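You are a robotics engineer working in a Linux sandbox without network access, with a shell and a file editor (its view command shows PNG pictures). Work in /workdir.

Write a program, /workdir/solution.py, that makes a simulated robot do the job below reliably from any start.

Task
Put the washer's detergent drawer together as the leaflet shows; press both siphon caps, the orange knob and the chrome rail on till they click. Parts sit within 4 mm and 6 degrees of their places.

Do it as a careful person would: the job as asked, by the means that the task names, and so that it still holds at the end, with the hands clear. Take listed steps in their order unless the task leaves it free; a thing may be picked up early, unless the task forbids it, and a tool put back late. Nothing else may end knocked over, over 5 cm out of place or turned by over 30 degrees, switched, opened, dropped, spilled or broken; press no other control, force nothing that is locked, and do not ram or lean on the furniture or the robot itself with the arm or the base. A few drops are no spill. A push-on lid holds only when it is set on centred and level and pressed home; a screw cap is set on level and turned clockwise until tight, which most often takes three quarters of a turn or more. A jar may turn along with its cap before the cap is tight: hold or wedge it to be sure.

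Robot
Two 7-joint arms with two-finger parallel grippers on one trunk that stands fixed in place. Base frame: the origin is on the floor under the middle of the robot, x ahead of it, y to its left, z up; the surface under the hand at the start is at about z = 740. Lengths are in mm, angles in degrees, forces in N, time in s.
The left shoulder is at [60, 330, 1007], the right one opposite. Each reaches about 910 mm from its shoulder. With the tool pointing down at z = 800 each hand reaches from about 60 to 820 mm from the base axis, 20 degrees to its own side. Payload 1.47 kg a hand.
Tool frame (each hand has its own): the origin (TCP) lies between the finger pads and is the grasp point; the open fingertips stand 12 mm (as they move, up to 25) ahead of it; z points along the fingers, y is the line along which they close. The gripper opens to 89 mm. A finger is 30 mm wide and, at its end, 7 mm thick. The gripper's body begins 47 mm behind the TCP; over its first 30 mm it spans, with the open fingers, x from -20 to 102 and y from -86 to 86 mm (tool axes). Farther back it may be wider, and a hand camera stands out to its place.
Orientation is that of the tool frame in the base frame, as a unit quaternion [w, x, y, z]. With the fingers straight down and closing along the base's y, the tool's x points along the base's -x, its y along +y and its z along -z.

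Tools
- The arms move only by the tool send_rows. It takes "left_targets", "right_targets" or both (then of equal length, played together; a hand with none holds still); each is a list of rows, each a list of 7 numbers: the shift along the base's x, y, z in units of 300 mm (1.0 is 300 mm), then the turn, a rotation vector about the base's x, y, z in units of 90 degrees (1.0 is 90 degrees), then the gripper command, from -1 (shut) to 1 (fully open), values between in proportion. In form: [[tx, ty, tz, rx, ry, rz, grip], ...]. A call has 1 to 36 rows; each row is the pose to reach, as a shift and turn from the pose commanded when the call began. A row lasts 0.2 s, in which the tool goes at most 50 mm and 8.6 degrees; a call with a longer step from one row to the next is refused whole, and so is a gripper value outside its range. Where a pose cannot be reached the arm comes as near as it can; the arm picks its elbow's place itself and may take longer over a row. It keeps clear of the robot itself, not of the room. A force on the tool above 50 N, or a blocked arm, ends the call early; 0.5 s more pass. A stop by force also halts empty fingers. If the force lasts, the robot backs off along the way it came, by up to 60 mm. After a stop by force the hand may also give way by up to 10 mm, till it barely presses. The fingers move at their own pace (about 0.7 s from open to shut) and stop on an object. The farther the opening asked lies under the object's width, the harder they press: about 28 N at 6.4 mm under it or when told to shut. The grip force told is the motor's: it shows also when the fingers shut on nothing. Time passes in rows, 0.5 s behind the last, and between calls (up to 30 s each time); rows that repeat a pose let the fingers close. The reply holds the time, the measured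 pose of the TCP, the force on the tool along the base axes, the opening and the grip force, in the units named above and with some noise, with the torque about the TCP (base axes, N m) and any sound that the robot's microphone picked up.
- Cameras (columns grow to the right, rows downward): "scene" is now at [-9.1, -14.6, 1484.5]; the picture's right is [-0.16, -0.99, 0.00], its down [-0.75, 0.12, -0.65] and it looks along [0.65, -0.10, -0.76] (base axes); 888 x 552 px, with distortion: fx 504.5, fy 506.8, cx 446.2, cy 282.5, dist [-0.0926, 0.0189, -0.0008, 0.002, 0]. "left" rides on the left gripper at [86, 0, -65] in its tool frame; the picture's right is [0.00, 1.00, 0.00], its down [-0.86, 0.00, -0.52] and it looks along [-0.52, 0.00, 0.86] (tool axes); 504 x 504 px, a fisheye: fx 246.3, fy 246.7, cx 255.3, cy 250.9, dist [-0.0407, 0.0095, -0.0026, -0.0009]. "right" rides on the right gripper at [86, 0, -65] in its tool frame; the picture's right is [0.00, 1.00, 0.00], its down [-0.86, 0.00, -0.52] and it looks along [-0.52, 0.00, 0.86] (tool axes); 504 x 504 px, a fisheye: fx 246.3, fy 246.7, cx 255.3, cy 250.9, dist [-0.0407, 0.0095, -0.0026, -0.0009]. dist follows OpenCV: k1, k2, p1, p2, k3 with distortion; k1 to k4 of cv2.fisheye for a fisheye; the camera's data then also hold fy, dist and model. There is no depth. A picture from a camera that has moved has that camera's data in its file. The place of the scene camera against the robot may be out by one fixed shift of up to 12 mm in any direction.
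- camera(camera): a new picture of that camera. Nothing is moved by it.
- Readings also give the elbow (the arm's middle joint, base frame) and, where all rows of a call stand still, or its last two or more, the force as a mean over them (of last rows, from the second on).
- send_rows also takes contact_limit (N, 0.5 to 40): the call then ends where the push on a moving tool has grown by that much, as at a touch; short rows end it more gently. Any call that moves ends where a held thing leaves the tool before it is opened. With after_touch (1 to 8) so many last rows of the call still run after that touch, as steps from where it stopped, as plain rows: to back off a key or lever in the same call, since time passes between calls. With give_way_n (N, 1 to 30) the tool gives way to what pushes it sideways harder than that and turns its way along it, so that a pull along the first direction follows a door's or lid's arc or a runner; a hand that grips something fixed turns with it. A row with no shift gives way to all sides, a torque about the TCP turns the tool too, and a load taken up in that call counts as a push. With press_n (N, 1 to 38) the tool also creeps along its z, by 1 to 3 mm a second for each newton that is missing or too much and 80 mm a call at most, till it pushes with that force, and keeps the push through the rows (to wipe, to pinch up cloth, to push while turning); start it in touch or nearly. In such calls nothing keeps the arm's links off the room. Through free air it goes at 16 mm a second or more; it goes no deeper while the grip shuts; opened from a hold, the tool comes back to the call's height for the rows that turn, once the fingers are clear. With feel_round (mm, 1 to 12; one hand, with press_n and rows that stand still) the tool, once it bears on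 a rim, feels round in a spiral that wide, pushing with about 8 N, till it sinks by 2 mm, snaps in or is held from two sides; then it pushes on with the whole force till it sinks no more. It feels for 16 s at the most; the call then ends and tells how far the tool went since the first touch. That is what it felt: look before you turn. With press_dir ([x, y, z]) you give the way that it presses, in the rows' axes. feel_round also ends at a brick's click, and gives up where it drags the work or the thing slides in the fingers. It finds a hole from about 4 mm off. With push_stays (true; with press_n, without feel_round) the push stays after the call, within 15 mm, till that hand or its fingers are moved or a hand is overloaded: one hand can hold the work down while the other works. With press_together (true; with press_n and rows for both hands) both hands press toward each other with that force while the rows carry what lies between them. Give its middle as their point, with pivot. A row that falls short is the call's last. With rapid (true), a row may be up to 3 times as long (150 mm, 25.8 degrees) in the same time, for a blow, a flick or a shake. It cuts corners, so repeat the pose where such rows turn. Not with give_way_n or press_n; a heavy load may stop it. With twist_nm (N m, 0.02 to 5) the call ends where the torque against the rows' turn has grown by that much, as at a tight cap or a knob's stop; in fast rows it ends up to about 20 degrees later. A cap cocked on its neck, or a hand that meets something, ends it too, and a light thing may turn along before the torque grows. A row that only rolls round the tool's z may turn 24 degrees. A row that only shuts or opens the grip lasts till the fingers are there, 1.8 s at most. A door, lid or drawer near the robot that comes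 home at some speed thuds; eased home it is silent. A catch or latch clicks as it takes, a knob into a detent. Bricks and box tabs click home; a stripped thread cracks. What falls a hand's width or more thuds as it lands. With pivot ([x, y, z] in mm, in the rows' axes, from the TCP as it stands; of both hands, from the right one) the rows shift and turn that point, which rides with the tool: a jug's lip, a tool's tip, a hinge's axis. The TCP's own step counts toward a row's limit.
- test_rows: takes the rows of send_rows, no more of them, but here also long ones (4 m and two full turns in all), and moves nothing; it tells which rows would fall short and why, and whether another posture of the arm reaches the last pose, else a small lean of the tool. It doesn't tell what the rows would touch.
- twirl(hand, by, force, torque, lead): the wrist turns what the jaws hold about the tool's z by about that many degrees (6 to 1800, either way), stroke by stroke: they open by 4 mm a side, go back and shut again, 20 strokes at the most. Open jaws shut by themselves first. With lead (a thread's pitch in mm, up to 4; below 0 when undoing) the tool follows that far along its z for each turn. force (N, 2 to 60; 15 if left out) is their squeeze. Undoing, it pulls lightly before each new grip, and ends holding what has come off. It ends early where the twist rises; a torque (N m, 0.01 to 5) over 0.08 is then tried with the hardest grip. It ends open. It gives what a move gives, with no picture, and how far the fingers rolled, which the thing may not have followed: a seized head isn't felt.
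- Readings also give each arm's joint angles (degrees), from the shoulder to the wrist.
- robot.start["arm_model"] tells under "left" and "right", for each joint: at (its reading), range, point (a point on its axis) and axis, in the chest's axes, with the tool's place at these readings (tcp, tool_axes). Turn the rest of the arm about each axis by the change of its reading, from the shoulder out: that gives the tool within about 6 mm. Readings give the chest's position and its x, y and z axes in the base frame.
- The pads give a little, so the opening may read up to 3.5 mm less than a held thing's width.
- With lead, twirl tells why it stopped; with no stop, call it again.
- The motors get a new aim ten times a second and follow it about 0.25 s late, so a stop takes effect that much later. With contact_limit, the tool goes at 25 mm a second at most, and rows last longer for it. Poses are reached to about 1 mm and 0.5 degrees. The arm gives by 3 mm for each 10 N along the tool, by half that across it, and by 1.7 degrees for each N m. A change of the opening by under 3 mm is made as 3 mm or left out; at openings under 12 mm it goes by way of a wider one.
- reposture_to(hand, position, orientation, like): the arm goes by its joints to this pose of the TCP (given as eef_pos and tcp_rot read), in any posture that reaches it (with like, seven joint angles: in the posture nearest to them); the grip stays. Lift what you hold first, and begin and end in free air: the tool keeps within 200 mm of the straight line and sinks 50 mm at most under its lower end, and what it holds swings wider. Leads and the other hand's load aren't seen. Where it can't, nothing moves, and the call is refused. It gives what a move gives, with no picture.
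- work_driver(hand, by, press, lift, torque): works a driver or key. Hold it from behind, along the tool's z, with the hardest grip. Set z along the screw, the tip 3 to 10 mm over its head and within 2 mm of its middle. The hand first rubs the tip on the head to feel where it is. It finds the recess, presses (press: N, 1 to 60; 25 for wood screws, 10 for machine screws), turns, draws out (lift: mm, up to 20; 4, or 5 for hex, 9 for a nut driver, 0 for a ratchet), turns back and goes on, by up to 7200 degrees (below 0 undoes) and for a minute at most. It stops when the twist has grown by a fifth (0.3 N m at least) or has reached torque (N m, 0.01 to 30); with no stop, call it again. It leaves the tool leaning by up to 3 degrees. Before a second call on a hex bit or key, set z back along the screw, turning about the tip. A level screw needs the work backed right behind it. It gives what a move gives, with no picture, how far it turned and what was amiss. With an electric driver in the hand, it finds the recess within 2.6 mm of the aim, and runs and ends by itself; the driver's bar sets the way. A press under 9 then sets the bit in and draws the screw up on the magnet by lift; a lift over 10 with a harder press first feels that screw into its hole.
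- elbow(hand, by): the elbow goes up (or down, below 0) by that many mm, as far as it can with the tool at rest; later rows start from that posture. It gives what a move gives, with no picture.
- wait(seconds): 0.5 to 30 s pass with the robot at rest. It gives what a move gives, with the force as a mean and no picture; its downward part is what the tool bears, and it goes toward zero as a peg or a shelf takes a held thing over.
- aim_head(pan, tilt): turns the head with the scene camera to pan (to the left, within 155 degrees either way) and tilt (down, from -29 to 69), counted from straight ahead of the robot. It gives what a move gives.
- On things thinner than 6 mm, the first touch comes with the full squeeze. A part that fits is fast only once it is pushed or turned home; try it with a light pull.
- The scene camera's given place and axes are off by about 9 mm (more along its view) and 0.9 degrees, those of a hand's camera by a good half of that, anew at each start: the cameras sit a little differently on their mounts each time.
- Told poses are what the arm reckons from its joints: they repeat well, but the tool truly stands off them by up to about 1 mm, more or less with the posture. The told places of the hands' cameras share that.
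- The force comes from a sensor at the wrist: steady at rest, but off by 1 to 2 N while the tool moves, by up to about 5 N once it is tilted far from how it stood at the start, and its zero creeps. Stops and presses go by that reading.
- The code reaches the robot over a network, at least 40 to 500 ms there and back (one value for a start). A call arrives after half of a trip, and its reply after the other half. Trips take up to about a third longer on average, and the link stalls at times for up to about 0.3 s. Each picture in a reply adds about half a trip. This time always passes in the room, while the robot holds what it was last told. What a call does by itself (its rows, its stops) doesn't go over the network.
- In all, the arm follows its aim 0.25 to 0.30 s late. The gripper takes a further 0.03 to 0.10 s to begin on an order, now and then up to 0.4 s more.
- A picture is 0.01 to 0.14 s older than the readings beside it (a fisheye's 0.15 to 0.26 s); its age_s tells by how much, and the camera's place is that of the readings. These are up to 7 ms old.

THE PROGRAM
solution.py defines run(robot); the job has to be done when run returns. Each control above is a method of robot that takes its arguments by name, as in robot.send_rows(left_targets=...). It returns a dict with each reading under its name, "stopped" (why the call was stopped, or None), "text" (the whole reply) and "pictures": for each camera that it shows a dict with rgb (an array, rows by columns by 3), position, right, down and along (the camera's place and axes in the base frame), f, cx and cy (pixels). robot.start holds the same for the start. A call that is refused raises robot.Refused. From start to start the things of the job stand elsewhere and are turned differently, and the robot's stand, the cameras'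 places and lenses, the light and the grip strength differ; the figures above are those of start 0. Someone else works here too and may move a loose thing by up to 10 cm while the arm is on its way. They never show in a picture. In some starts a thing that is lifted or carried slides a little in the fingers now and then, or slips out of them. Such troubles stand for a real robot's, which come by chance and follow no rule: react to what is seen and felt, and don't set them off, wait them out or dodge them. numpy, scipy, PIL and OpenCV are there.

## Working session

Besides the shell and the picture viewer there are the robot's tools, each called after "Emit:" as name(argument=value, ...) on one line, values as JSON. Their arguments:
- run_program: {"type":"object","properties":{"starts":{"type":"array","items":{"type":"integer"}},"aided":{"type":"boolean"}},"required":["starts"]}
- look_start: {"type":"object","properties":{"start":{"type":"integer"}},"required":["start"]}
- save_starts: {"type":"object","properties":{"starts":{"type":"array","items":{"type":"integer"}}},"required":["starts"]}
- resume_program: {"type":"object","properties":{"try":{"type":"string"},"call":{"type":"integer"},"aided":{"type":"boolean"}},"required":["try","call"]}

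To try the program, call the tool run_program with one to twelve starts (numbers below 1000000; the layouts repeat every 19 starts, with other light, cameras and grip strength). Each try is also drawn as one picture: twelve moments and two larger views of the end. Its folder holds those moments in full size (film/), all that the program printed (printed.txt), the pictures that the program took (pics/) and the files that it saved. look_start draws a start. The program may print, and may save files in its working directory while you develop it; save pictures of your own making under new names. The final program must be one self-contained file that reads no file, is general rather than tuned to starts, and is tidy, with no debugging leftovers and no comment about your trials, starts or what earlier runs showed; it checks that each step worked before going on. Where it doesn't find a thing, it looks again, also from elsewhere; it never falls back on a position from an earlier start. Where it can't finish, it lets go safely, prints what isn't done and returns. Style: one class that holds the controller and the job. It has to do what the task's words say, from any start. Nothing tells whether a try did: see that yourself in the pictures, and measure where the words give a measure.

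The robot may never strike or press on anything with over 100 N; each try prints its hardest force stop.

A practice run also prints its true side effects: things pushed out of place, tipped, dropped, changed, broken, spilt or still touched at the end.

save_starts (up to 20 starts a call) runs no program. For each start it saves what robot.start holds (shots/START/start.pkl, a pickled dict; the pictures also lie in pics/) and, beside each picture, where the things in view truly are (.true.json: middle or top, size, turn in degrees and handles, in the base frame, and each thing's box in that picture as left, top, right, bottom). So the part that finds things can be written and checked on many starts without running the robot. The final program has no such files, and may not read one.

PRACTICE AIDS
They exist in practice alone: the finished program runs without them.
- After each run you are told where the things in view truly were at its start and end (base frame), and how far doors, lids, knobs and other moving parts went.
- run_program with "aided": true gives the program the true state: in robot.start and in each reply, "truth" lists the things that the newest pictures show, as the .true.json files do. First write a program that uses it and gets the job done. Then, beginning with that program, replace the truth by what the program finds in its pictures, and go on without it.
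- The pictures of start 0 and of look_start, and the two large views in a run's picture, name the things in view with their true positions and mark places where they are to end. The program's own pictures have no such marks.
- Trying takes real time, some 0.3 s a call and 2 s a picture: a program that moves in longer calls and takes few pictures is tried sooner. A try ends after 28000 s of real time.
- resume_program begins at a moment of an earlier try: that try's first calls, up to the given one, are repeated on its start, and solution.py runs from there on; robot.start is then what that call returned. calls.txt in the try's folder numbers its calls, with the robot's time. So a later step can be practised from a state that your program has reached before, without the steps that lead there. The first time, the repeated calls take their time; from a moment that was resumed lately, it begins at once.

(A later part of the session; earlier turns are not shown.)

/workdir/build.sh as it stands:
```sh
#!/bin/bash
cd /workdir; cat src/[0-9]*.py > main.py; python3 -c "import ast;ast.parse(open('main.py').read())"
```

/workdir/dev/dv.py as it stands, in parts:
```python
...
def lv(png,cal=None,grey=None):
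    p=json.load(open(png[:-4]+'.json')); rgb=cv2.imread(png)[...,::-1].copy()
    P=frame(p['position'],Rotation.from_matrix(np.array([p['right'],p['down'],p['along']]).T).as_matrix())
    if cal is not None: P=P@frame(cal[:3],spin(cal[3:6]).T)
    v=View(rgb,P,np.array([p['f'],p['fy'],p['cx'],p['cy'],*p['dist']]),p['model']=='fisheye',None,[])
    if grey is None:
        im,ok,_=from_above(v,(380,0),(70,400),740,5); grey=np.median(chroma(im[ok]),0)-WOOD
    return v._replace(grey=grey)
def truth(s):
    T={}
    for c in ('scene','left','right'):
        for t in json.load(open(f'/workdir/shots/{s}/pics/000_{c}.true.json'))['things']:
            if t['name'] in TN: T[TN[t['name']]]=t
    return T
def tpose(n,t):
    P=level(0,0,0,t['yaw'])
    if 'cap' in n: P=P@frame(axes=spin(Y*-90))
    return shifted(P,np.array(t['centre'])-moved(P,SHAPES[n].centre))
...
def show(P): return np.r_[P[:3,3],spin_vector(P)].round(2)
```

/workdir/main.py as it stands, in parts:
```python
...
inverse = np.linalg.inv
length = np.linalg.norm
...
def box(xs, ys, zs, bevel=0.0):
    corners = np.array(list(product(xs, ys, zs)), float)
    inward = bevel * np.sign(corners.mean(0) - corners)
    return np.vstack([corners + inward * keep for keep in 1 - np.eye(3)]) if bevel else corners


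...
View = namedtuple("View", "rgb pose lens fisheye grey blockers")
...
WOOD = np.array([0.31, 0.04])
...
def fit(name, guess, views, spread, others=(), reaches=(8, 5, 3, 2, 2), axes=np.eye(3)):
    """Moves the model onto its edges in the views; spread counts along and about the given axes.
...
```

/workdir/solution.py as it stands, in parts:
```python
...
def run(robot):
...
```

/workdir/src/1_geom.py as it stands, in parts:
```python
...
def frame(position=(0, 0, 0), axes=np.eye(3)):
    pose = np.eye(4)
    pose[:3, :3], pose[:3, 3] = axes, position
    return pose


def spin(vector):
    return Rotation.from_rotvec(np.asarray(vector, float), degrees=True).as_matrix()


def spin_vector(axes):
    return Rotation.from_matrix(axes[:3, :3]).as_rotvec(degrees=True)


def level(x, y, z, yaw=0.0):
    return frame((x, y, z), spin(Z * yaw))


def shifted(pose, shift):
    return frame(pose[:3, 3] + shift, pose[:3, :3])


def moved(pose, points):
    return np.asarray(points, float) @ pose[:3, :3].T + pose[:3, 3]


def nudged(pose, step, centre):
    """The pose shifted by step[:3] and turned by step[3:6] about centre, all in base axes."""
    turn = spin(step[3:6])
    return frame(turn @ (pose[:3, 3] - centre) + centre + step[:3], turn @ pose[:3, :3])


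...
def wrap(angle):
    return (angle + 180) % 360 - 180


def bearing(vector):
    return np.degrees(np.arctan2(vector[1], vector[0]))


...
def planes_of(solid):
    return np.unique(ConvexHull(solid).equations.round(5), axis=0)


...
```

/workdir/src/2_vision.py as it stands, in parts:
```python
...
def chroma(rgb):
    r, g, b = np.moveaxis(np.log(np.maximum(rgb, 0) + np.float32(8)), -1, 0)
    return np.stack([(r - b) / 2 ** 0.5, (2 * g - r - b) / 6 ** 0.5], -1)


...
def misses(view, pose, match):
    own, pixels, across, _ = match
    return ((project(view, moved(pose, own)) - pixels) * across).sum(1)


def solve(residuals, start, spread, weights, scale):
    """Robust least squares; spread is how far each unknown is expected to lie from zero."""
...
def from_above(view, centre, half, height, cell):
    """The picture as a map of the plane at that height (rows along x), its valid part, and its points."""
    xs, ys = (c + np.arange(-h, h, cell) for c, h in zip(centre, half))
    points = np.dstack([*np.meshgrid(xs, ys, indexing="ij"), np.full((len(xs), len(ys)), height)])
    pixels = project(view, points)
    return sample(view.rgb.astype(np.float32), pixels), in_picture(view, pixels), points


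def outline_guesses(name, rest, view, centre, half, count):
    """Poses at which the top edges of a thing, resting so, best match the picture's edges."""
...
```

View /workdir/start0/pics/000_scene.png

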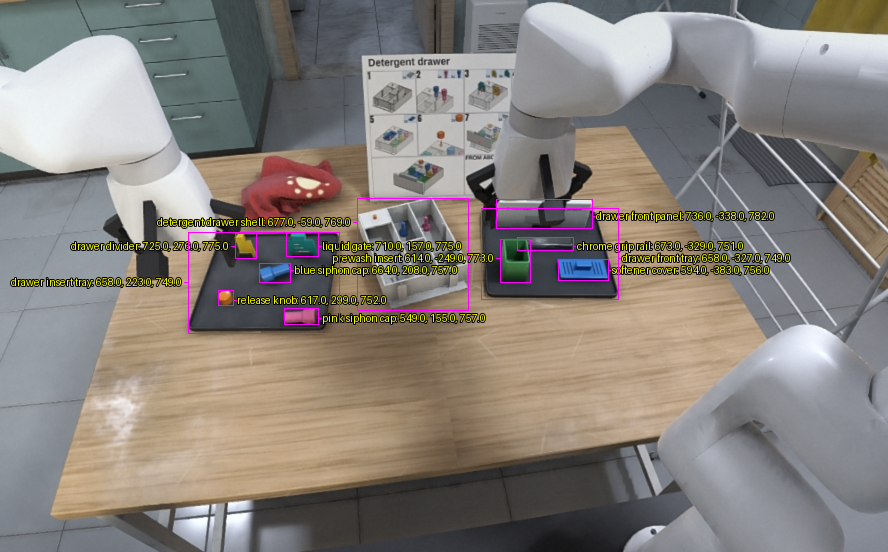

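```bash
cd /workdir && cat solution.py; echo ----; cat runs/006_start9/printed.txt | cut -c1-400 | head -40; echo ----; cat runs/*/cal.json; echo; ls runs/006_start9 runs/006_start9/pics | head -40; head -5 runs/006_start9/calls.txt | cut -c1-300; cat dev/kin2.py; python3 - <<'E'
import sys; sys.path.insert(0,'dev')
from dv import *
for s in range(19):
    T=truth(s); print(s,[ (n,T[n]['centre'],T[n]['yaw']) for n in ('shell','left tray','right tray') if n in T])
E
```

```text
import sys; sys.path.insert(0,'/workdir/dev')
from base import *
def run(robot):
    b=B(robot); home(b); h='right'
    go(b,h,[400,-100,790],T(0))
    for g in (89,70,46,26,12,0):
        b.move(h,[400,-100,775],gap=g,hold=3)
        b.move(h,[400,-100,745],step=1.5,contact_limit=3); rep(b,h,f'touch {g}')
        b.last=robot.wait(seconds=.5); rep(b,h,'  rest')
        b.move(h,[400,-100,790])
    go(b,h,[400,-60,900],T(0))
    p,R=campose([400,-60,930],-90,10,250); print(p,kin2.best('left',p,R))
    go(b,'left',p,R)
    for hd in (0,-90,90):
      go(b,h,[400,-60,900],T(hd))
      for g in (89,46,0) if hd!=90 else (26,):
        b.move(h,gap=g,hold=4); b.pic('left'); b.pic('right'); rep(b,h,'pic')
    go(b,'left',[450,330,1020],T())
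    S=np.array([586.67,-96.72,740]); c=S+Rz(-96)@[3,-7.3,0]
    go(b,h,c+[0,0,130],T(-96),gap=30)
    b.move(h,c+[0,0,55],contact_limit=8); rep(b,h,'down')
    b.move(h,gap=0,hold=3); rep(b,h,'shut')
    b.move(h,c+[0,0,85],hold=2); rep(b,h,'up')
    b.move(h,[400,-50,825],step=25); b.move(h,[403,-7.3,825],T(0),ang=6,hold=2); rep(b,h,'there')
    b.move(h,[403,-7.3,790],contact_limit=5); rep(b,h,'set')
    b.move(h,gap=30,hold=2); b.move(h,[403,-7.3,920],hold=2); b.pic(h)
----
stopped stopped in row 17 (right hand): the force on the tool changed by as much as was asked; the commanded pose now lies on the row's line, as far along as the tool got
touch 89 21.9 [400.0, -99.9, 752.2] F [0.2, -0.1, 0.4] gap 88.9 0.0 stopped in row 17 (right hand): the force on the tool changed by as much as was asked; the commanded pose now lies on the row's line, as far along as the tool got
  rest 23.3 [400.0, -99.9, 752.2] F [0.1, -0.2, 0.2] gap 88.9 0.1 
stopped stopped in row 13 (right hand): the force on the tool changed by as much as was asked; the commanded pose now lies on the row's line, as far along as the tool got
touch 70 29.7 [400.1, -99.9, 758.6] F [0.0, 0.0, 0.4] gap 69.9 0.2 stopped in row 13 (right hand): the force on the tool changed by as much as was asked; the commanded pose now lies on the row's line, as far along as the tool got
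  rest 31.2 [400.1, -99.9, 758.6] F [-0.1, -0.1, 0.2] gap 69.9 0.1 
stopped stopped in row 10 (right hand): the force on the tool changed by as much as was asked; the commanded pose now lies on the row's line, as far along as the tool got
touch 46 37.0 [399.8, -100.4, 763.3] F [0.0, 0.0, 0.3] gap 46.0 0.1 stopped in row 10 (right hand): the force on the tool changed by as much as was asked; the commanded pose now lies on the row's line, as far along as the tool got
  rest 38.4 [399.8, -100.4, 763.4] F [0.2, 0.0, 0.3] gap 46.0 0.0 
stopped stopped in row 9 (right hand): the force on the tool changed by as much as was asked; the commanded pose now lies on the row's line, as far along as the tool got
touch 26 44.0 [400.3, -99.3, 765.0] F [0.2, -0.2, 0.4] gap 26.0 0.0 stopped in row 9 (right hand): the force on the tool changed by as much as was asked; the commanded pose now lies on the row's line, as far along as the tool got
  rest 45.4 [400.2, -99.4, 765.0] F [0.1, -0.1, 0.4] gap 26.0 0.1 
stopped stopped in row 9 (right hand): the force on the tool changed by as much as was asked; the commanded pose now lies on the row's line, as far along as the tool got
touch 12 51.0 [400.0, -100.8, 765.2] F [0.0, -0.1, 0.8] gap 12.0 0.1 stopped in row 9 (right hand): the force on the tool changed by as much as was asked; the commanded pose now lies on the row's line, as far along as the tool got
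  rest 52.4 [400.0, -100.8, 765.2] F [0.1, -0.1, 0.5] gap 12.0 0.0 
stopped stopped in row 9 (right hand): the force on the tool changed by as much as was asked; the commanded pose now lies on the row's line, as far along as the tool got
touch 0 58.0 [399.7, -99.9, 764.2] F [0.3, 0.0, 0.5] gap 0.0 22.3 stopped in row 9 (right hand): the force on the tool changed by as much as was asked; the commanded pose now lies on the row's line, as far along as the tool got
  rest 59.4 [399.6, -99.9, 764.3] F [0.0, -0.1, 0.4] gap 0.0 22.3 
[400.          80.65417737 995.31756212] [  3.53052802 -19.97765059  11.47339184 142.80427589  62.24256343
  60.75645283  70.        ]
pic 70.6 [399.5, -59.9, 900.0] F [0.2, -0.3, 0.0] gap 88.9 0.1 
pic 74.2 [399.5, -59.9, 900.0] F [0.0, -0.2, 0.0] gap 46.0 0.1 
pic 77.9 [399.5, -59.9, 900.0] F [0.2, -0.2, 0.0] gap 0.0 22.9 
pic 85.5 [399.7, -59.7, 899.9] F [0.1, -0.1, 0.1] gap 88.9 0.1 
pic 89.1 [399.7, -59.7, 899.8] F [0.1, -0.2, 0.1] gap 46.0 0.2 
pic 92.7 [399.7, -59.7, 899.8] F [0.1, -0.2, 0.3] gap 0.0 22.5 
pic 102.1 [400.6, -59.9, 899.6] F [0.3, 0.0, 0.2] gap 26.0 0.0 
short , tilt: [-11.3, 49.9] 
MISS [579. -99. 870.] [-22.   6.   3.] 21.3 [-33.7, 80.6, 98.9, 99.7, -79.0, 97.1, -175.1]
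short , tilt: [-11.3, 49.9] 
down 116.2 [566.2, -96.7, 840.8] F [0.0, -0.1, 0.4] gap 29.9 0.0 right hand out of reach, approached as far as the arm can: row 2 (row 2: joint 7 at its end (1 is at the shoulder); short by 20.0 mm and 0.0 degrees)
shut 118.3 [566.2, -96.7, 840.5] F [0.2, -0.3, 0.1] gap 0.0 22.4 
short , tilt: [-11.3, 49.9] 
up 119.5 [570.5, -96.5, 833.5] F [0.1, -0.2, 0.3] gap 0.0 22.4 right hand out of reach, approached as far as the arm can: row 1 (row 1: joint 7 at its end (1 is at the shoulder); short by 12.0 mm and 1.0 degrees)
short , tilt: [-11.3, 49.9] 
there 124.2 [400.4, -40.9, 824.3] F [0.1, -0.2, 0.2] gap 0.0 22.7 right hand out of reach, approached as far as the arm can: row 5 (row 5: joint 7 at its end (1 is at the shoulder); short by 2.0 mm and 5.0 degrees)
set 127.2 [402.6, -8.0, 790.3] F [0.2, -0.2, 0.2] gap 0.0 22.5 
----
{"right": [1.233081479543714, -2.1362640113247626, 7.967114956722552, -0.09353751277523588, 0.38048667379341033, 0.10683076344679157, -0.027640943349863677], "left": [0.16917530755922308, -0.7415909607142575, -10.329805592701053, 0.1588388793548289, -0.5444931057722273, -0.7401724935315774, -0.8680366983807677]}{"right": [1.233081479543714, -2.1362640113247626, 7.967114956722552, -0.09353751277523588, 0.38048667379341033, 0.10683076344679157, -0.027640943349863677], "left": [0.16917530755922308, -0.7415909607142575, -10.329805592701053, 0.1588388793548289, -0.5444931057722273, -0.7401724935315774, -0.8680366983807677]}
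runs/006_start9:
cal.json
calls.txt
film
film.png
pics
printed.txt
solution.py

runs/006_start9/pics:
000_left.json
000_left.png
000_right.json
000_right.png
000_scene.json
000_scene.png
043_left.json
043_left.png
044_right.json
044_right.png
047_left.json
047_left.png
048_right.json
048_right.png
051_left.json
051_left.png
052_right.json
052_right.png
056_left.json
056_left.png
057_right.json
057_right.png
060_left.json
060_left.png
061_right.json
061_right.png
063_left.json
063_left.png
064_right.json
064_right.png
1 1.6 s send_rows
2 6.1 s reposture_to
3 8.4 s send_rows
4 12.8 s reposture_to
5 15.7 s send_rows
import numpy as np
LO=np.array([-175,-116,-175,-3,-175,-95,-175.]); HI=np.array([175,118,175,181,175,178,175.])
UP=np.array([52.5,0,293.]); FORE=np.array([-77.5,0,342.5]); HAND=np.array([-76,0,247.]); FLIP=np.diag([-1.,-1,1])
def rz(a):
    a=np.asarray(a,float);c,s=np.cos(a),np.sin(a);o=np.zeros_like(a)
    return np.stack([c,-s,o,s,c,o,o,o,o+1],-1).reshape(a.shape+(3,3))
def ry(a):
    a=np.asarray(a,float);c,s=np.cos(a),np.sin(a);o=np.zeros_like(a)
    return np.stack([c,o,s,o,o+1,o,-s,o,c],-1).reshape(a.shape+(3,3))
def shoulder(h): return np.array([60,330. if h=='left' else -330.,1007])
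def sign(h): return np.array([-1,1,-1,1,-1,1,-1.]) if h=='left' else np.ones(7)
def fk(h,q):
    q=np.radians(np.asarray(q,float)*sign(h)); R=rz(q[...,0])@ry(q[...,1])@rz(q[...,2]); e=shoulder(h)+R@UP
    R=R@ry(q[...,3]); w=e+R@FORE; R=R@rz(q[...,4])@ry(q[...,5]); p=w+R@HAND
    return p,R@rz(q[...,6])@FLIP,e,w
def ik(h,p,R,step=2):
    q7=np.radians(np.arange(-174,175,step)); R6=R@FLIP@rz(-q7); d=p-R6@HAND-shoulder(h)
    a,b=np.linalg.norm(UP),np.linalg.norm(FORE)
    with np.errstate(invalid='ignore'):
        q4=np.arccos(((d*d).sum(1)-a*a-b*b)/(2*a*b))+np.arctan2(UP[0],UP[2])-np.arctan2(FORE[0],FORE[2])
        d4=ry(-q4)@UP+FORE; d6=np.einsum('nji,nj->ni',R6,d); out=[]
        for s in (1,-1):
            q6=-np.arctan2(d6[:,0],d6[:,2])+s*np.arccos(d4[:,2]/np.hypot(d6[:,0],d6[:,2]))
            v=np.einsum('nij,nj->ni',ry(q6),d6); q5=np.arctan2(d4[:,1],d4[:,0])-np.arctan2(v[:,1],v[:,0])
            M=R6@ry(-q6)@rz(-q5)@ry(-q4)
            for t in (1,-1):
                out.append(np.stack([np.arctan2(t*M[:,1,2],t*M[:,0,2]),t*np.arccos(M[:,2,2]),np.arctan2(t*M[:,2,1],-t*M[:,2,0]),q4,q5,q6,q7],1))
    q=(np.degrees(np.vstack(out))*sign(h)+180)%360-180
    q=q[~np.isnan(q).any(1)]
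    return q[((q>LO)&(q<HI)).all(1)]
def margin(q): return np.minimum(q-LO,HI-q).min(-1)
def best(h,p,R,near=None):
    q=ik(h,p,R)
    if not len(q): return None
    _,_,e,w=fk(h,q); side=1 if h=='left' else -1
    c=-np.minimum(margin(q),45)+np.maximum(0,1150-e[:,2])*.2+np.maximum(0,250-side*e[:,1])*.2+np.maximum(0,40-q[:,3])
    c+=0.05*np.abs(q[:,[0,2,4]]).sum(1)
    if near is not None: c+=.05*np.abs(q-near).sum(1)
    return q[np.argmin(c)]
0 [('shell', [677.0, -59.0, 769.0], -78.0), ('left tray', [658.0, 223.0, 749.0], -97.0), ('right tray', [658.0, -327.0, 749.0], -99.0)]
1 [('shell', [604.0, -41.0, 769.0], -75.0), ('left tray', [598.0, 218.0, 749.0], -86.0), ('right tray', [618.0, -308.0, 749.0], -85.0)]
2 [('shell', [622.0, 39.0, 769.0], -97.0), ('left tray', [613.0, 316.0, 749.0], -90.0), ('right tray', [606.0, -222.0, 749.0], -84.0)]
3 [('shell', [597.0, -19.0, 769.0], -82.0), ('left tray', [604.0, 227.0, 749.0], -86.0), ('right tray', [612.0, -272.0, 749.0], -84.0)]
4 [('shell', [650.0, -44.0, 769.0], 96.0), ('left tray', [649.0, 206.0, 749.0], -89.0)]
5 [('shell', [686.0, -68.0, 769.0], -91.0), ('right tray', [711.0, -343.0, 749.0], -95.0)]
6 [('shell', [576.0, -14.0, 769.0], 82.0), ('left tray', [601.0, 232.0, 749.0], -90.0)]
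7 [('shell', [510.0, -32.0, 769.0], 94.0), ('left tray', [613.0, 222.0, 749.0], -92.0), ('right tray', [609.0, -284.0, 749.0], -100.0)]
8 [('shell', [608.0, -16.0, 769.0], 98.0), ('left tray', [621.0, 228.0, 749.0], -87.0), ('right tray', [614.0, -273.0, 749.0], -83.0)]
9 [('shell', [577.0, -95.0, 769.0], -96.0), ('left tray', [670.0, 210.0, 749.0], -93.0)]
10 [('shell', [585.0, -130.0, 769.0], -90.0), ('left tray', [613.0, 120.0, 749.0], -83.0), ('right tray', [609.0, -366.0, 749.0], -95.0)]
11 [('shell', [640.0, -42.0, 769.0], 103.0), ('left tray', [653.0, 238.0, 749.0], -90.0), ('right tray', [657.0, -301.0, 749.0], -82.0)]
12 [('shell', [667.0, -39.0, 769.0], -68.0), ('left tray', [712.0, 233.0, 749.0], -90.0), ('right tray', [714.0, -309.0, 749.0], -86.0)]
13 [('shell', [648.0, 76.0, 769.0], -90.0), ('left tray', [674.0, 317.0, 749.0], -86.0), ('right tray', [666.0, -185.0, 749.0], -84.0)]
14 [('shell', [630.0, 0.0, 769.0], 91.0), ('left tray', [609.0, 286.0, 749.0], -94.0)]
15 [('shell', [586.0, -89.0, 769.0], -109.0), ('left tray', [655.0, 178.0, 749.0], -91.0)]
16 [('shell', [609.0, 1.0, 769.0], -68.0), ('left tray', [620.0, 268.0, 749.0], -85.0), ('right tray', [609.0, -272.0, 749.0], -96.0)]
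17 [('shell', [637.0, 103.0, 769.0], -92.0), ('right tray', [661.0, -175.0, 749.0], -93.0)]
18 [('shell', [603.0, -22.0, 769.0], -109.0), ('left tray', [618.0, 252.0, 749.0], -95.0)]
```

```bash
cd /workdir && cat > src/3_hand.py <<'E'
# ---------------------------------------------------------------- the hands

HANDS = ("left", "right")
SIDE = {"left": 1, "right": -1}
OTHER = {"left": "right", "right": "left"}
SHOULDER = {hand: np.array([60, 330 * SIDE[hand], 1007]) for hand in HANDS}
OPEN = 89.0
DOWN = np.diag([1.0, -1.0, -1.0])
CAMERA = frame((86, 0, -65), spin(Y * -31.2) @ spin(Z * 90))


def tool_axes(heading=0.0, pitch=0.0, roll=0.0):
    """Fingers down with the camera toward the heading; pitch leans them toward the camera's side."""
    return spin(Z * heading) @ spin(X * roll) @ spin(Y * -pitch) @ DOWN


def looking_at(point, distance, heading=0.0, pitch=0.0):
    """The tool pose that has the point in the middle of the hand's picture."""
    axes = tool_axes(heading, pitch)
    return frame(point - axes @ moved(CAMERA, Z * distance), axes)


def fingertip(gap):
    """How far the fingers end ahead of the TCP at this opening."""
    return np.interp(gap, (0, 12, 26, 46, 70, 89), (24.3, 25.2, 25.0, 23.3, 18.6, 12.2))


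def gripper_solids(gap):
    tip, inner = fingertip(gap), gap / 2
    finger = [box((-15, 15), (inner, inner + 7), (tip - 11, tip)),
              box((-15, 15), (inner, inner + 12.5), (tip - 40, tip - 11)),
              box((-13, 13), (0, inner + 42), (-50, tip - 40))]
    return finger + [solid * [1, -1, 1] for solid in finger] + [box((-27, 27), (-50, 50), (-200, -46))]


def stretch(hand, pose):
    """The least distance from the shoulder at which the wrist can stand for this tool pose."""
    x, y, z = moved(inverse(pose), SHOULDER[hand])
    return np.hypot(np.hypot(x, y) - 76, z + 247)


def posture(hand, pose):
    """Place, heading and lean of the tool; the heading never wraps where the wrist can turn."""
    upright = pose[:3, :3] @ DOWN
    heading = 2 * bearing(Rotation.from_matrix(upright).as_quat()[[3, 2]])
    ahead = bearing(pose[:3, 3] - SHOULDER[hand])
    return np.r_[pose[:3, 3], ahead + wrap(heading - ahead), spin_vector(spin(Z * -heading) @ upright)[:2]]


def path(hand, start, end, pace):
    """Poses from start to end, at most pace mm apart, that set off and arrive gently."""
    first, last = posture(hand, start), posture(hand, end)
    change = last - first
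    rows = max(length(change[:3]) / pace, length(change[3:]) / 7.5)
    count = int(rows) + (3 if rows > 1 and pace > 10 else 1)
    speeds = np.minimum(np.minimum(np.arange(count) + 1, count - np.arange(count)) / 2.5, 1) if pace > 10 else np.ones(count)
    steps = first + np.outer(np.cumsum(speeds) / speeds.sum(), change)
    return [frame(step[:3], spin(Z * step[3]) @ spin([*step[4:], 0]) @ DOWN) for step in steps]


E
python3 - <<'E'
import subprocess; subprocess.run('cd /workdir && ./build.sh',shell=True)
import sys; sys.path.insert(0,'/workdir/dev')
from dv import *
print(CAMERA)
for d in (0.5,30,46,60,91,200,500):
    P=path('left',frame((400,0,900),tool_axes()),frame((400+d,0,900),tool_axes()),45); x=np.array([400]+[p[0,3] for p in P]); print(d,np.diff(x))
E
```

```text
[[  0.    -0.86  -0.52  86.  ]
 [  1.     0.     0.     0.  ]
 [  0.    -0.52   0.86 -65.  ]
 [  0.     0.     0.     1.  ]]
0.5 [0.5]
30 [30.]
46 [ 7.67 15.33 15.33  7.67]
60 [10. 20. 20. 10.]
91 [10.71 21.41 26.76 21.41 10.71]
200 [14.81 29.63 37.04 37.04 37.04 29.63 14.81]
500 [16.13 32.26 40.32 40.32 40.32 40.32 40.32 40.32 40.32 40.32 40.32 40.32 32.26 16.13]
```

```bash
cd /workdir && ls runs/003_start4/pics runs/004_start4/pics runs/005_start9/pics | grep scene; python3 - <<'E'
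import sys,time; sys.path.insert(0,'/workdir/dev')
from dv import *
for s in range(19):
    v=lv(f'/workdir/shots/{s}/pics/000_scene.png'); T=truth(s); t=time.time()
    gs=outline_guesses('shell',level(0,0,740),v,(600,0),(200,250),4)
    fs=[fit('shell',g,[v],(10,10,10,1,1,5),reaches=(4,3,2)) for g in gs]
    b=max(fs,key=lambda f:f.score); tp=tpose('shell',T['shell'])
    print(s,[round(f.score,2) for f in fs],show(inverse(tp)@b.pose),round(time.time()-t,1))
E
```

```text
000_scene.json
000_scene.png
000_scene.json
000_scene.png
000_scene.json
000_scene.png
0 [0.97, 0.61, 0.49, 0.55] [-0.04 15.05  6.31  0.77  0.48 -0.51] 0.6
1 [0.97, 0.61, 0.53, 0.54] [-12.01 -11.95   5.22   0.04   0.33   0.58] 0.6
2 [0.79, 0.53, 0.51, 0.31] [-12.06 -10.79   6.79  -0.36   0.62  -0.54] 0.6
3 [0.95, 0.56, 0.62, 0.41] [-10.3   -8.59  23.66   0.58  -0.11   0.89] 0.6
4 [0.96, 0.67, 0.47, 0.67] [-4.95  5.22  3.37 -0.42 -0.74 -0.31] 0.6
5 [0.97, 0.65, 0.56, 0.48] [-20.34 -13.56   8.47   0.07   0.21   1.41] 0.6
6 [0.91, 0.57, 0.63, 0.56] [ 3.69 22.04  1.93  0.57  0.2   1.13] 0.6
7 [0.91, 0.65, 0.41, 0.46] [-17.04  -5.99  -0.77  -0.61  -0.09  -0.31] 0.5
8 [0.98, 0.68, 0.51, 0.51] [21.73 17.53 -6.28  0.33 -1.07  0.83] 0.5
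9 [0.89, 0.55, 0.62, 0.55] [-1.87 -2.03  1.45  0.02  0.33 -0.83] 0.6
10 [0.97, 0.6, 0.69, 0.35] [ -1.71   6.59 -12.88  -0.39  -0.19   0.84] 0.6
11 [0.96, 0.65, 0.56, 0.48] [-9.34  8.13  6.54  0.17  0.04 -0.2 ] 0.6
12 [0.99, 0.65, 0.57, 0.66] [-15.03  -0.07   3.02   0.45   0.25   0.41] 0.6
13 [0.78, 0.51, 0.35, 0.46] [-23.86 -10.07  -5.16  -0.54   1.33  -0.31] 0.6
14 [0.87, 0.6, 0.42, 0.58] [-5.92 -3.93  2.43 -0.33 -0.16 -0.43] 0.6
15 [0.91, 0.54, 0.44, 0.31] [-3.74  8.96 14.15  0.71 -0.03  0.59] 0.6
16 [0.92, 0.57, 0.62, 0.49] [ 8.84  4.66 -6.48  0.04 -0.38 -0.12] 0.6
17 [0.85, 0.53, 0.39, 0.32] [17.62 13.15  5.61  0.74 -0.11 -0.48] 0.6
18 [0.93, 0.6, 0.58, 0.49] [-5.14 -8.87 -9.07 -0.65  0.16  0.15] 0.6
```

```bash
cd /workdir && cat > src/4_job.py <<'E'
# ---------------------------------------------------------------- the job

TABLE = 740.0
RESTING = (15, 15, 0.5, 0.3, 0.3, 10)
SHELL_GRIP = np.array([3.25, -7.25, 30.0])


class Setback(Exception):
    """A step did not go as planned."""


class DrawerAssembly:
    def __init__(self, robot):
        self.robot, self.reading = robot, robot.start
        self.opening = dict.fromkeys(HANDS, OPEN)
        self.mount = dict.fromkeys(("scene", *HANDS), np.eye(4))
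        self.grey = {}
        self.at = {}
        self.table = TABLE

    # ------------------------------------------------------------ moving

    def tool(self, hand):
        axes = Rotation.from_quat(np.roll(self.reading[f"{hand}_tcp_rot"], -1)).as_matrix()
        return frame(self.reading[f"{hand}_eef_pos"], axes)

    def gap(self, hand):
        return self.reading[f"{hand}_finger_gap"]

    def send(self, hand, poses, **options):
        start, grip = self.tool(hand), 2 * self.opening[hand] / OPEN - 1
        rows = [np.r_[(pose - start)[:3, 3] / 300, spin_vector(pose @ inverse(start)) / 90, grip].tolist()
                for pose in poses]
        self.reading = self.robot.send_rows(**{f"{hand}_targets": rows}, **options)

    def move(self, hand, goal, gap=None, pace=45):
        """Goes to the goal through free air."""
        if gap is not None:
            self.opening[hand] = gap
        poses = path(hand, self.tool(hand), goal, pace)
        if len(poses) > 22:
            self.move(hand, poses[len(poses) // 2], pace=pace)
            return self.move(hand, goal, pace=pace)
        self.send(hand, poses + [goal])
        if self.reading["stopped"]:
            raise Setback(self.reading["stopped"])
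        error = goal @ inverse(self.tool(hand))
        if length((goal - self.tool(hand))[:3, 3]) > 15 or length(spin_vector(error)) > 5:
            raise Setback(f"the {hand} hand does not reach that far")

    def touch(self, hand, shift, force, pace=4):
        """Goes slowly by that shift, or until the tool is pushed; returns whether it was."""
        start = self.tool(hand)
        count = int(min(length(shift) / pace + 1, 36))
        self.send(hand, [shifted(start, shift * (n + 1) / count) for n in range(count)], contact_limit=force)
        return bool(self.reading["stopped"])

    def grip(self, hand, gap):
        self.opening[hand] = float(np.clip(gap, 0, OPEN))
        self.send(hand, [self.tool(hand)] * 2)

    def rise(self, hand, height, pace=45):
        """Goes straight up, if the tool is lower than that."""
        pose = self.tool(hand)
        if pose[2, 3] < height - 1:
            self.move(hand, shifted(pose, Z * (height - pose[2, 3])), pace=pace)

    def reset_arm(self, hand):
        """Takes the arm to its waiting place, in a posture with every joint far from its ends."""
        place = np.array([400.0, 400 * SIDE[hand], 1000])
        if length(self.tool(hand)[:3, 3] - place) > 150:
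            self.move(hand, frame(place, self.tool(hand)[:3, :3]))
        self.reading = self.robot.reposture_to(hand=hand, position=place.tolist(), orientation=[0.0, 1.0, 0.0, 0.0],
                                               like=[0.0, 0.0, 0.0, 115.0, 0.0, 65.0, 0.0])

    def park(self, hand):
        self.move(hand, frame((400, 400 * SIDE[hand], 1000), tool_axes()))

    # ------------------------------------------------------------ looking

    def picture(self, camera):
        shot = self.robot.camera(camera=camera)["pictures"][camera]
        axes = Rotation.from_matrix(np.array([shot["right"], shot["down"], shot["along"]]).T).as_matrix()
        lens = np.array([shot["f"], shot["fy"], shot["cx"], shot["cy"], *shot["dist"]])
        blockers = [planes_of(moved(self.tool(hand), solid)) for hand in HANDS
                    for solid in gripper_solids(self.gap(hand))]
        view = View(np.ascontiguousarray(shot["rgb"]), frame(shot["position"], axes) @ self.mount[camera], lens,
                    camera != "scene", None, blockers)
        if camera not in self.grey:
            image, valid, _ = from_above(view, (380, 0), (70, 450), TABLE, 5)
            self.grey[camera] = np.median(chroma(image[valid]), axis=0) - WOOD
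        return view._replace(grey=self.grey[camera])

    def find_shell(self, view, centre, half, spread):
        guesses = outline_guesses("shell", level(0, 0, self.table), view, centre, half, 3)
        best = max((fit("shell", guess, [view], spread) for guess in guesses), key=lambda found: found.score)
        return best

    def calibrate(self, hand):
        """Finds how the hand's camera sits on its mount from views of the shell from several sides."""
        middle = moved(self.at["shell"], Z * 50)
        views = []
        for heading, pitch, distance in ((-90, 0, 230), (-30, 31, 200), (30, -10, 250), (90, 0, 230)):
            self.move(hand, looking_at(middle, distance, heading, pitch))
            views.append(self.picture(hand))
        singles = [fit("shell", self.at["shell"], [view], (15, 15, 15, 2, 2, 5), reaches=(16, 8, 5, 3, 2))
                   for view in views]
        guess, matches = singles[0].pose, [single.matches[0] for single in singles]

        def state(x):
            return nudged(guess, x[:6], guess[:3, 3]), frame(x[6:9], spin(x[9:]))

        def residuals(x):
            shell, mount = state(x)
            return np.concatenate([misses(view._replace(pose=view.pose @ mount), shell, match)
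                                   for view, match in zip(views, matches)])

        x = np.zeros(12)
        for scale in (10, 2, 0.6):
            x = solve(residuals, x, np.array([30, 30, 30, 3, 3, 5, 5, 5, 10, 1, 1, 1.0]),
                      np.concatenate([match[3] for match in matches]), scale)
        self.at["shell"], change = state(x)
        self.mount[hand] = self.mount[hand] @ change
        self.table = self.at["shell"][2, 3]
        return singles, residuals(x)

    def free_spot(self, view, half, wish):
        """The place nearest to the wish at which a patch of that half size is bare table."""
        image, valid, grid = from_above(view, (450, 0), (300, 500), self.table, 5)
        bare = valid & (length(chroma(image) - view.grey - WOOD, axis=-1) < 0.17)
        taken = cv2.blur(np.float32(~bare), (half[1] * 2 // 5 | 1, half[0] * 2 // 5 | 1))
        cost = 3000 * taken + length(grid[..., :2] - wish, axis=-1)
        return grid.reshape(-1, 3)[cost.argmin()]

    # ------------------------------------------------------------ the shell

    def bring_shell(self, spot):
        shell = self.at["shell"]
        hand = "left" if shell[1, 3] > 0 else "right"
        heading = wrap(bearing(shell[:3, 0]))
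        self.move(hand, looking_at(moved(shell, Z * 50), 230, 0, 31), gap=24)
        view = self.picture(hand)
        found = self.find_shell(view, shell[:2, 3], (120, 120), (15, 15, 15, 1, 1, 5))
        print("shell", found.score, found.pose[:3, 3])
        ray = moved(found.pose, SHELL_GRIP) - view.pose[:3, 3]
        shell = shifted(found.pose, ray * (self.table - found.pose[2, 3]) / ray[2])
        heading = bearing(shell[:3, 0])
        grasp = frame(moved(shell, SHELL_GRIP) + Z * fingertip(0), tool_axes(heading))
        self.move(hand, shifted(grasp, Z * 40))
        if self.touch(hand, Z * -40, 6):
            raise Setback("the fingers landed on the shell")
        self.grip(hand, 0)
        print("gap", self.gap(hand), self.reading["text"])
        held = inverse(self.tool(hand)) @ shell
        self.move(hand, shifted(grasp, Z * 35), pace=12)
        print("lifted", self.reading[f"{hand}_force"], self.reading[f"{hand}_moment"])
        goal = shifted(level(*spot) @ inverse(held), Z * 35)
        self.move(hand, frame(goal[:3, 3], self.tool(hand)[:3, :3]), pace=25)
        self.move(hand, goal)
        print("touch", self.touch(hand, Z * -45, 4), self.tool(hand)[:3, 3] - goal[:3, 3])
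        self.at["shell"] = self.tool(hand) @ held
        self.grip(hand, 24)
        self.rise(hand, 900)
        return hand
E
./build.sh; cat > solution.py <<'E'
import sys; sys.path.insert(0,'/workdir/dev')
from dv import *
import time
def run(robot):
    j=DrawerAssembly(robot)
    for h in HANDS: j.reset_arm(h); print(j.reading[h+'_joint angles'])
    j.reading=robot.aim_head(pan=0,tilt=52)
    v=j.picture('scene'); f=j.find_shell(v,(600,0),(250,300),(10,10,10,1,1,5)); j.at['shell']=f.pose; print(f.score,show(f.pose))
    spot=j.free_spot(v,(115,150),(450,0)); print('spot',spot)
    h=j.bring_shell(spot)
    for hand in (h,OTHER[h]):
        s,r=j.calibrate(hand); print(hand,[round(x.score,2) for x in s],show(j.at['shell']),show(j.mount[hand]),np.median(abs(r)),np.mean(abs(r)<1))
        j.park(hand)
    j.picture('scene')
    pickle.dump({k:v for k,v in j.__dict__.items() if k not in('robot','reading')},open('state.pkl','wb'))
E
```

```text
(no output)
```

Emit:
run_program(starts=[9])

```text
start 9: the program ran to its end; ended at 118 s after 42 calls; force stops 0; side effects: none; picture: runs/007_start9/film.png
truly, at the start (base frame, mm): detergent drawer shell middle [577.0, -95.0, 769.0], turned -96.0 degrees; liquid gate middle [727.0, 147.0, 775.0], turned -93.0 degrees; drawer divider middle [733.0, 267.0, 775.0], turned -93.0 degrees; prewash insert middle [611.0, -286.0, 773.0], turned -93.0 degrees; softener cover middle [603.0, -421.0, 756.0], turned -3.0 degrees; drawer front panel middle [740.0, -364.0, 782.0], turned -93.0 degrees; blue siphon cap middle [687.0, 222.0, 757.0], turned 55.0 degrees; pink siphon cap middle [594.0, 187.0, 757.0], turned -43.0 degrees; release knob middle [624.0, 282.0, 752.0], turned -93.0 degrees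; chrome grip rail middle [676.0, -360.0, 751.0], turned -93.0 degrees; drawer insert tray middle [670.0, 210.0, 749.0], turned -93.0 degrees
truly, at the end (base frame, mm): detergent drawer shell middle [354.0, 27.0, 769.0], turned 0.0 degrees; liquid gate middle [727.0, 147.0, 775.0], turned -93.0 degrees; drawer divider middle [733.0, 267.0, 775.0], turned -93.0 degrees; prewash insert middle [611.0, -286.0, 773.0], turned -93.0 degrees; softener cover middle [603.0, -421.0, 756.0], turned -3.0 degrees; drawer front panel middle [740.0, -364.0, 782.0], turned -93.0 degrees; blue siphon cap middle [687.0, 222.0, 757.0], turned 55.0 degrees; pink siphon cap middle [594.0, 187.0, 757.0], turned -43.0 degrees; release knob middle [624.0, 282.0, 752.0], turned -93.0 degrees; chrome grip rail middle [676.0, -360.0, 751.0], turned -93.0 degrees; drawer front tray middle [661.0, -360.0, 749.0], turned -93.0 degrees; drawer insert tray middle [670.0, 210.0, 749.0], turned -93.0 degrees
[-11.6, -24.9, -0.1, 135.6, 0.1, 69.5, -11.7]
[-11.9, -25.2, 0.3, 135.7, 0.1, 69.5, -11.6]
0.9465691447257996 [583.02 -95.02 743.61   0.36   0.32 -96.7 ]
spot [355.  35. 740.]
shell 0.9810605049133301 [584.17 -97.55 747.2 ]
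gap 2.9 time: 57.1
left_eef_pos: [400.0, 400.4, 999.5]
left_tcp_rot: [0.002, 1.0, 0.001, -0.001]
left_force: [-0.2, 0.0, 0.1]
left_mean force: [-0.1, 0.05, 0.05]
left_moment: [0.0, -0.02, -0.01]
left_finger_gap: 88.9
left_gripper_force: 0.1
left_joint angles: [-11.6, -24.9, -0.1, 135.6, 0.1, 69.5, -11.7]
left_elbow: [-14.1, 315.1, 1295.0]
right_eef_pos: [576.2, -99.7, 794.7]
right_tcp_rot: [-0.001, -0.67, 0.743, 0.001]
right_force: [0.4, -0.3, 0.2]
right_mean force: [0.14, -0.21, 0.6]
right_moment: [0.11, -0.04, -0.01]
right_finger_gap: 2.9
right_gripper_force: 25.0
right_joint angles: [-1.5, 34.4, 28.9, 104.1, -21.7, 47.2, 134.1]
right_elbow: [263.9, -310.0, 1222.9]
right joints allow a turn about the tool's z of: [90.0, -330.0]
chest position: [0.2, -0.1, 1007.2]
chest axes: [[1.0, 0.0, 0.0], [0.0, 1.0, 0.0], [0.0, 0.0, 1.0]]
head pan, tilt: [0.1, 52.0]
lifted [0.0, -0.2, -3.2] [0.0, 0.01, 0.0]
touch True [  0.38   0.98 -34.29]
right [0.9, 0.97, 0.95, 0.97] [354.16  35.41 739.55   0.13  -0.22  -0.24] [ 1.37 -1.97  7.61  0.12 -0.43 -0.03] 0.3621733568607453 0.9502487562189055
left [0.94, 0.96, 0.98, 0.96] [352.98  36.45 738.86  -0.03  -0.2   -0.74] [ -0.02  -0.81 -10.7   -0.17   0.6    1.24] 0.3138933299085054 0.9493630573248407
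```

```bash
cd /workdir && ls src runs/007_start9 runs/007_start9/pics && cat runs/007_start9/calls.txt | tr '\n' ';'
```

```text
runs/007_start9:
calls.txt
film
film.png
pics
printed.txt
solution.py
state.pkl

runs/007_start9/pics:
000_left.json
000_left.png
000_right.json
000_right.png
000_scene.json
000_scene.png
017_scene.json
017_scene.png
019_right.json
019_right.png
034_right.json
034_right.png
037_right.json
037_right.png
039_right.json
039_right.png
042_right.json
042_right.png
046_left.json
046_left.png
048_left.json
048_left.png
051_left.json
051_left.png
053_left.json
053_left.png
056_scene.json
056_scene.png

src:
1_geom.py
2_vision.py
3_hand.py
4_job.py
1 4.0 s send_rows;2 8.0 s send_rows;3 12.1 s send_rows;4 15.9 s send_rows;5 20.4 s reposture_to;6 24.6 s send_rows;7 28.5 s send_rows;8 32.7 s send_rows;9 36.4 s send_rows;10 41.0 s reposture_to;11 42.6 s aim_head;12 43.0 s camera;13 47.0 s send_rows;14 47.5 s camera;15 52.4 s send_rows;16 55.6 s send_rows;17 57.1 s send_rows;18 59.3 s send_rows;19 63.1 s send_rows;20 67.2 s send_rows;21 70.4 s send_rows;22 72.0 s send_rows;23 74.1 s send_rows;24 78.1 s send_rows;25 78.5 s camera;26 82.4 s send_rows;27 82.9 s camera;28 86.6 s send_rows;29 87.0 s camera;30 90.6 s send_rows;31 91.0 s camera;32 95.6 s send_rows;33 99.8 s send_rows;34 100.2 s camera;35 103.8 s send_rows;36 104.2 s camera;37 108.0 s send_rows;38 108.4 s camera;39 112.0 s send_rows;40 112.4 s camera;41 117.0 s send_rows;42 117.4 s camera;
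```

View /workdir/runs/007_start9/film.png

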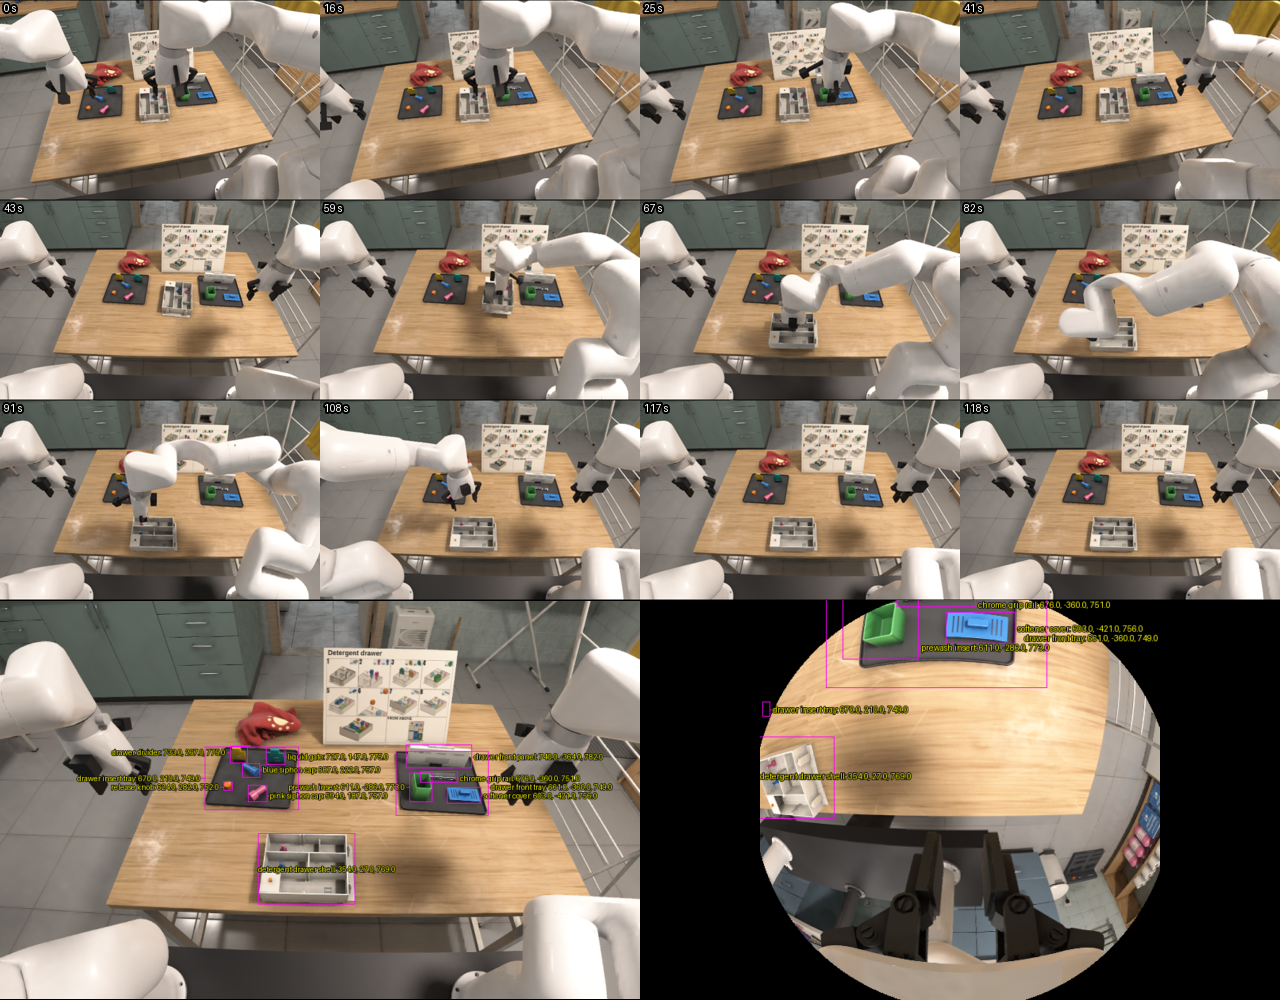

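```bash
cd /workdir && ls runs/005_start9/pics | grep png | tr '\n' ' '; python3 dev/mont.py 2>&1 | tail -1; cat dev/mont.py; python3 dev/mont.py /tmp/m.png 5 0.6 $(ls runs/005_start9/pics/*.png | grep -v 000_)
```

```text
000_left.png 000_right.png 000_scene.png 008_right.png 011_right.png 013_right.png 015_right.png 018_right.png 021_right.png 023_right.png 026_right.png 028_right.png 031_right.png 033_right.png 036_right.png 038_right.png 041_right.png 043_right.png 046_right.png 048_right.png 051_right.png 053_right.png 056_right.png 058_right.png 061_right.png 063_right.png 066_right.png 068_right.png 070_right.png 073_right.png 076_right.png 078_right.png 081_right.png 083_right.png 086_left.png 088_left.png 090_left.png 093_left.png 095_left.png 098_left.png 100_left.png 102_left.png 105_left.png 107_left.png 110_left.png 112_left.png 114_left.png 117_left.png 119_left.png 122_left.png IndexError: list index out of range
import sys,cv2,numpy as np
# mont.py out cols scale [rot] files
out,cols,sc=sys.argv[1],int(sys.argv[2]),float(sys.argv[3]); fs=sys.argv[4:]
rot=False; crop=None
while fs[0] in('rot',) or fs[0].startswith('crop='):
    if fs[0]=='rot': rot=True
    else: crop=[int(v) for v in fs[0][5:].split(',')]
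    fs=fs[1:]
ims=[]
for f in fs:
    i=cv2.imread(f)
    if crop: i=i[crop[1]:crop[3],crop[0]:crop[2]]
    if rot: i=i[::-1,::-1]
    i=cv2.resize(i,None,fx=sc,fy=sc,interpolation=cv2.INTER_CUBIC if sc>1 else cv2.INTER_AREA)
    cv2.putText(i,f.split('/')[-1][:-4],(4,14),0,.45,(0,255,255),1); ims.append(i)
h=max(i.shape[0] for i in ims); w=max(i.shape[1] for i in ims)
ims=[cv2.copyMakeBorder(i,0,h-i.shape[0],0,w-i.shape[1],0) for i in ims]
while len(ims)%cols: ims.append(ims[0]*0)
cv2.imwrite(out,np.vstack([np.hstack(ims[k:k+cols]) for k in range(0,len(ims),cols)]))
```

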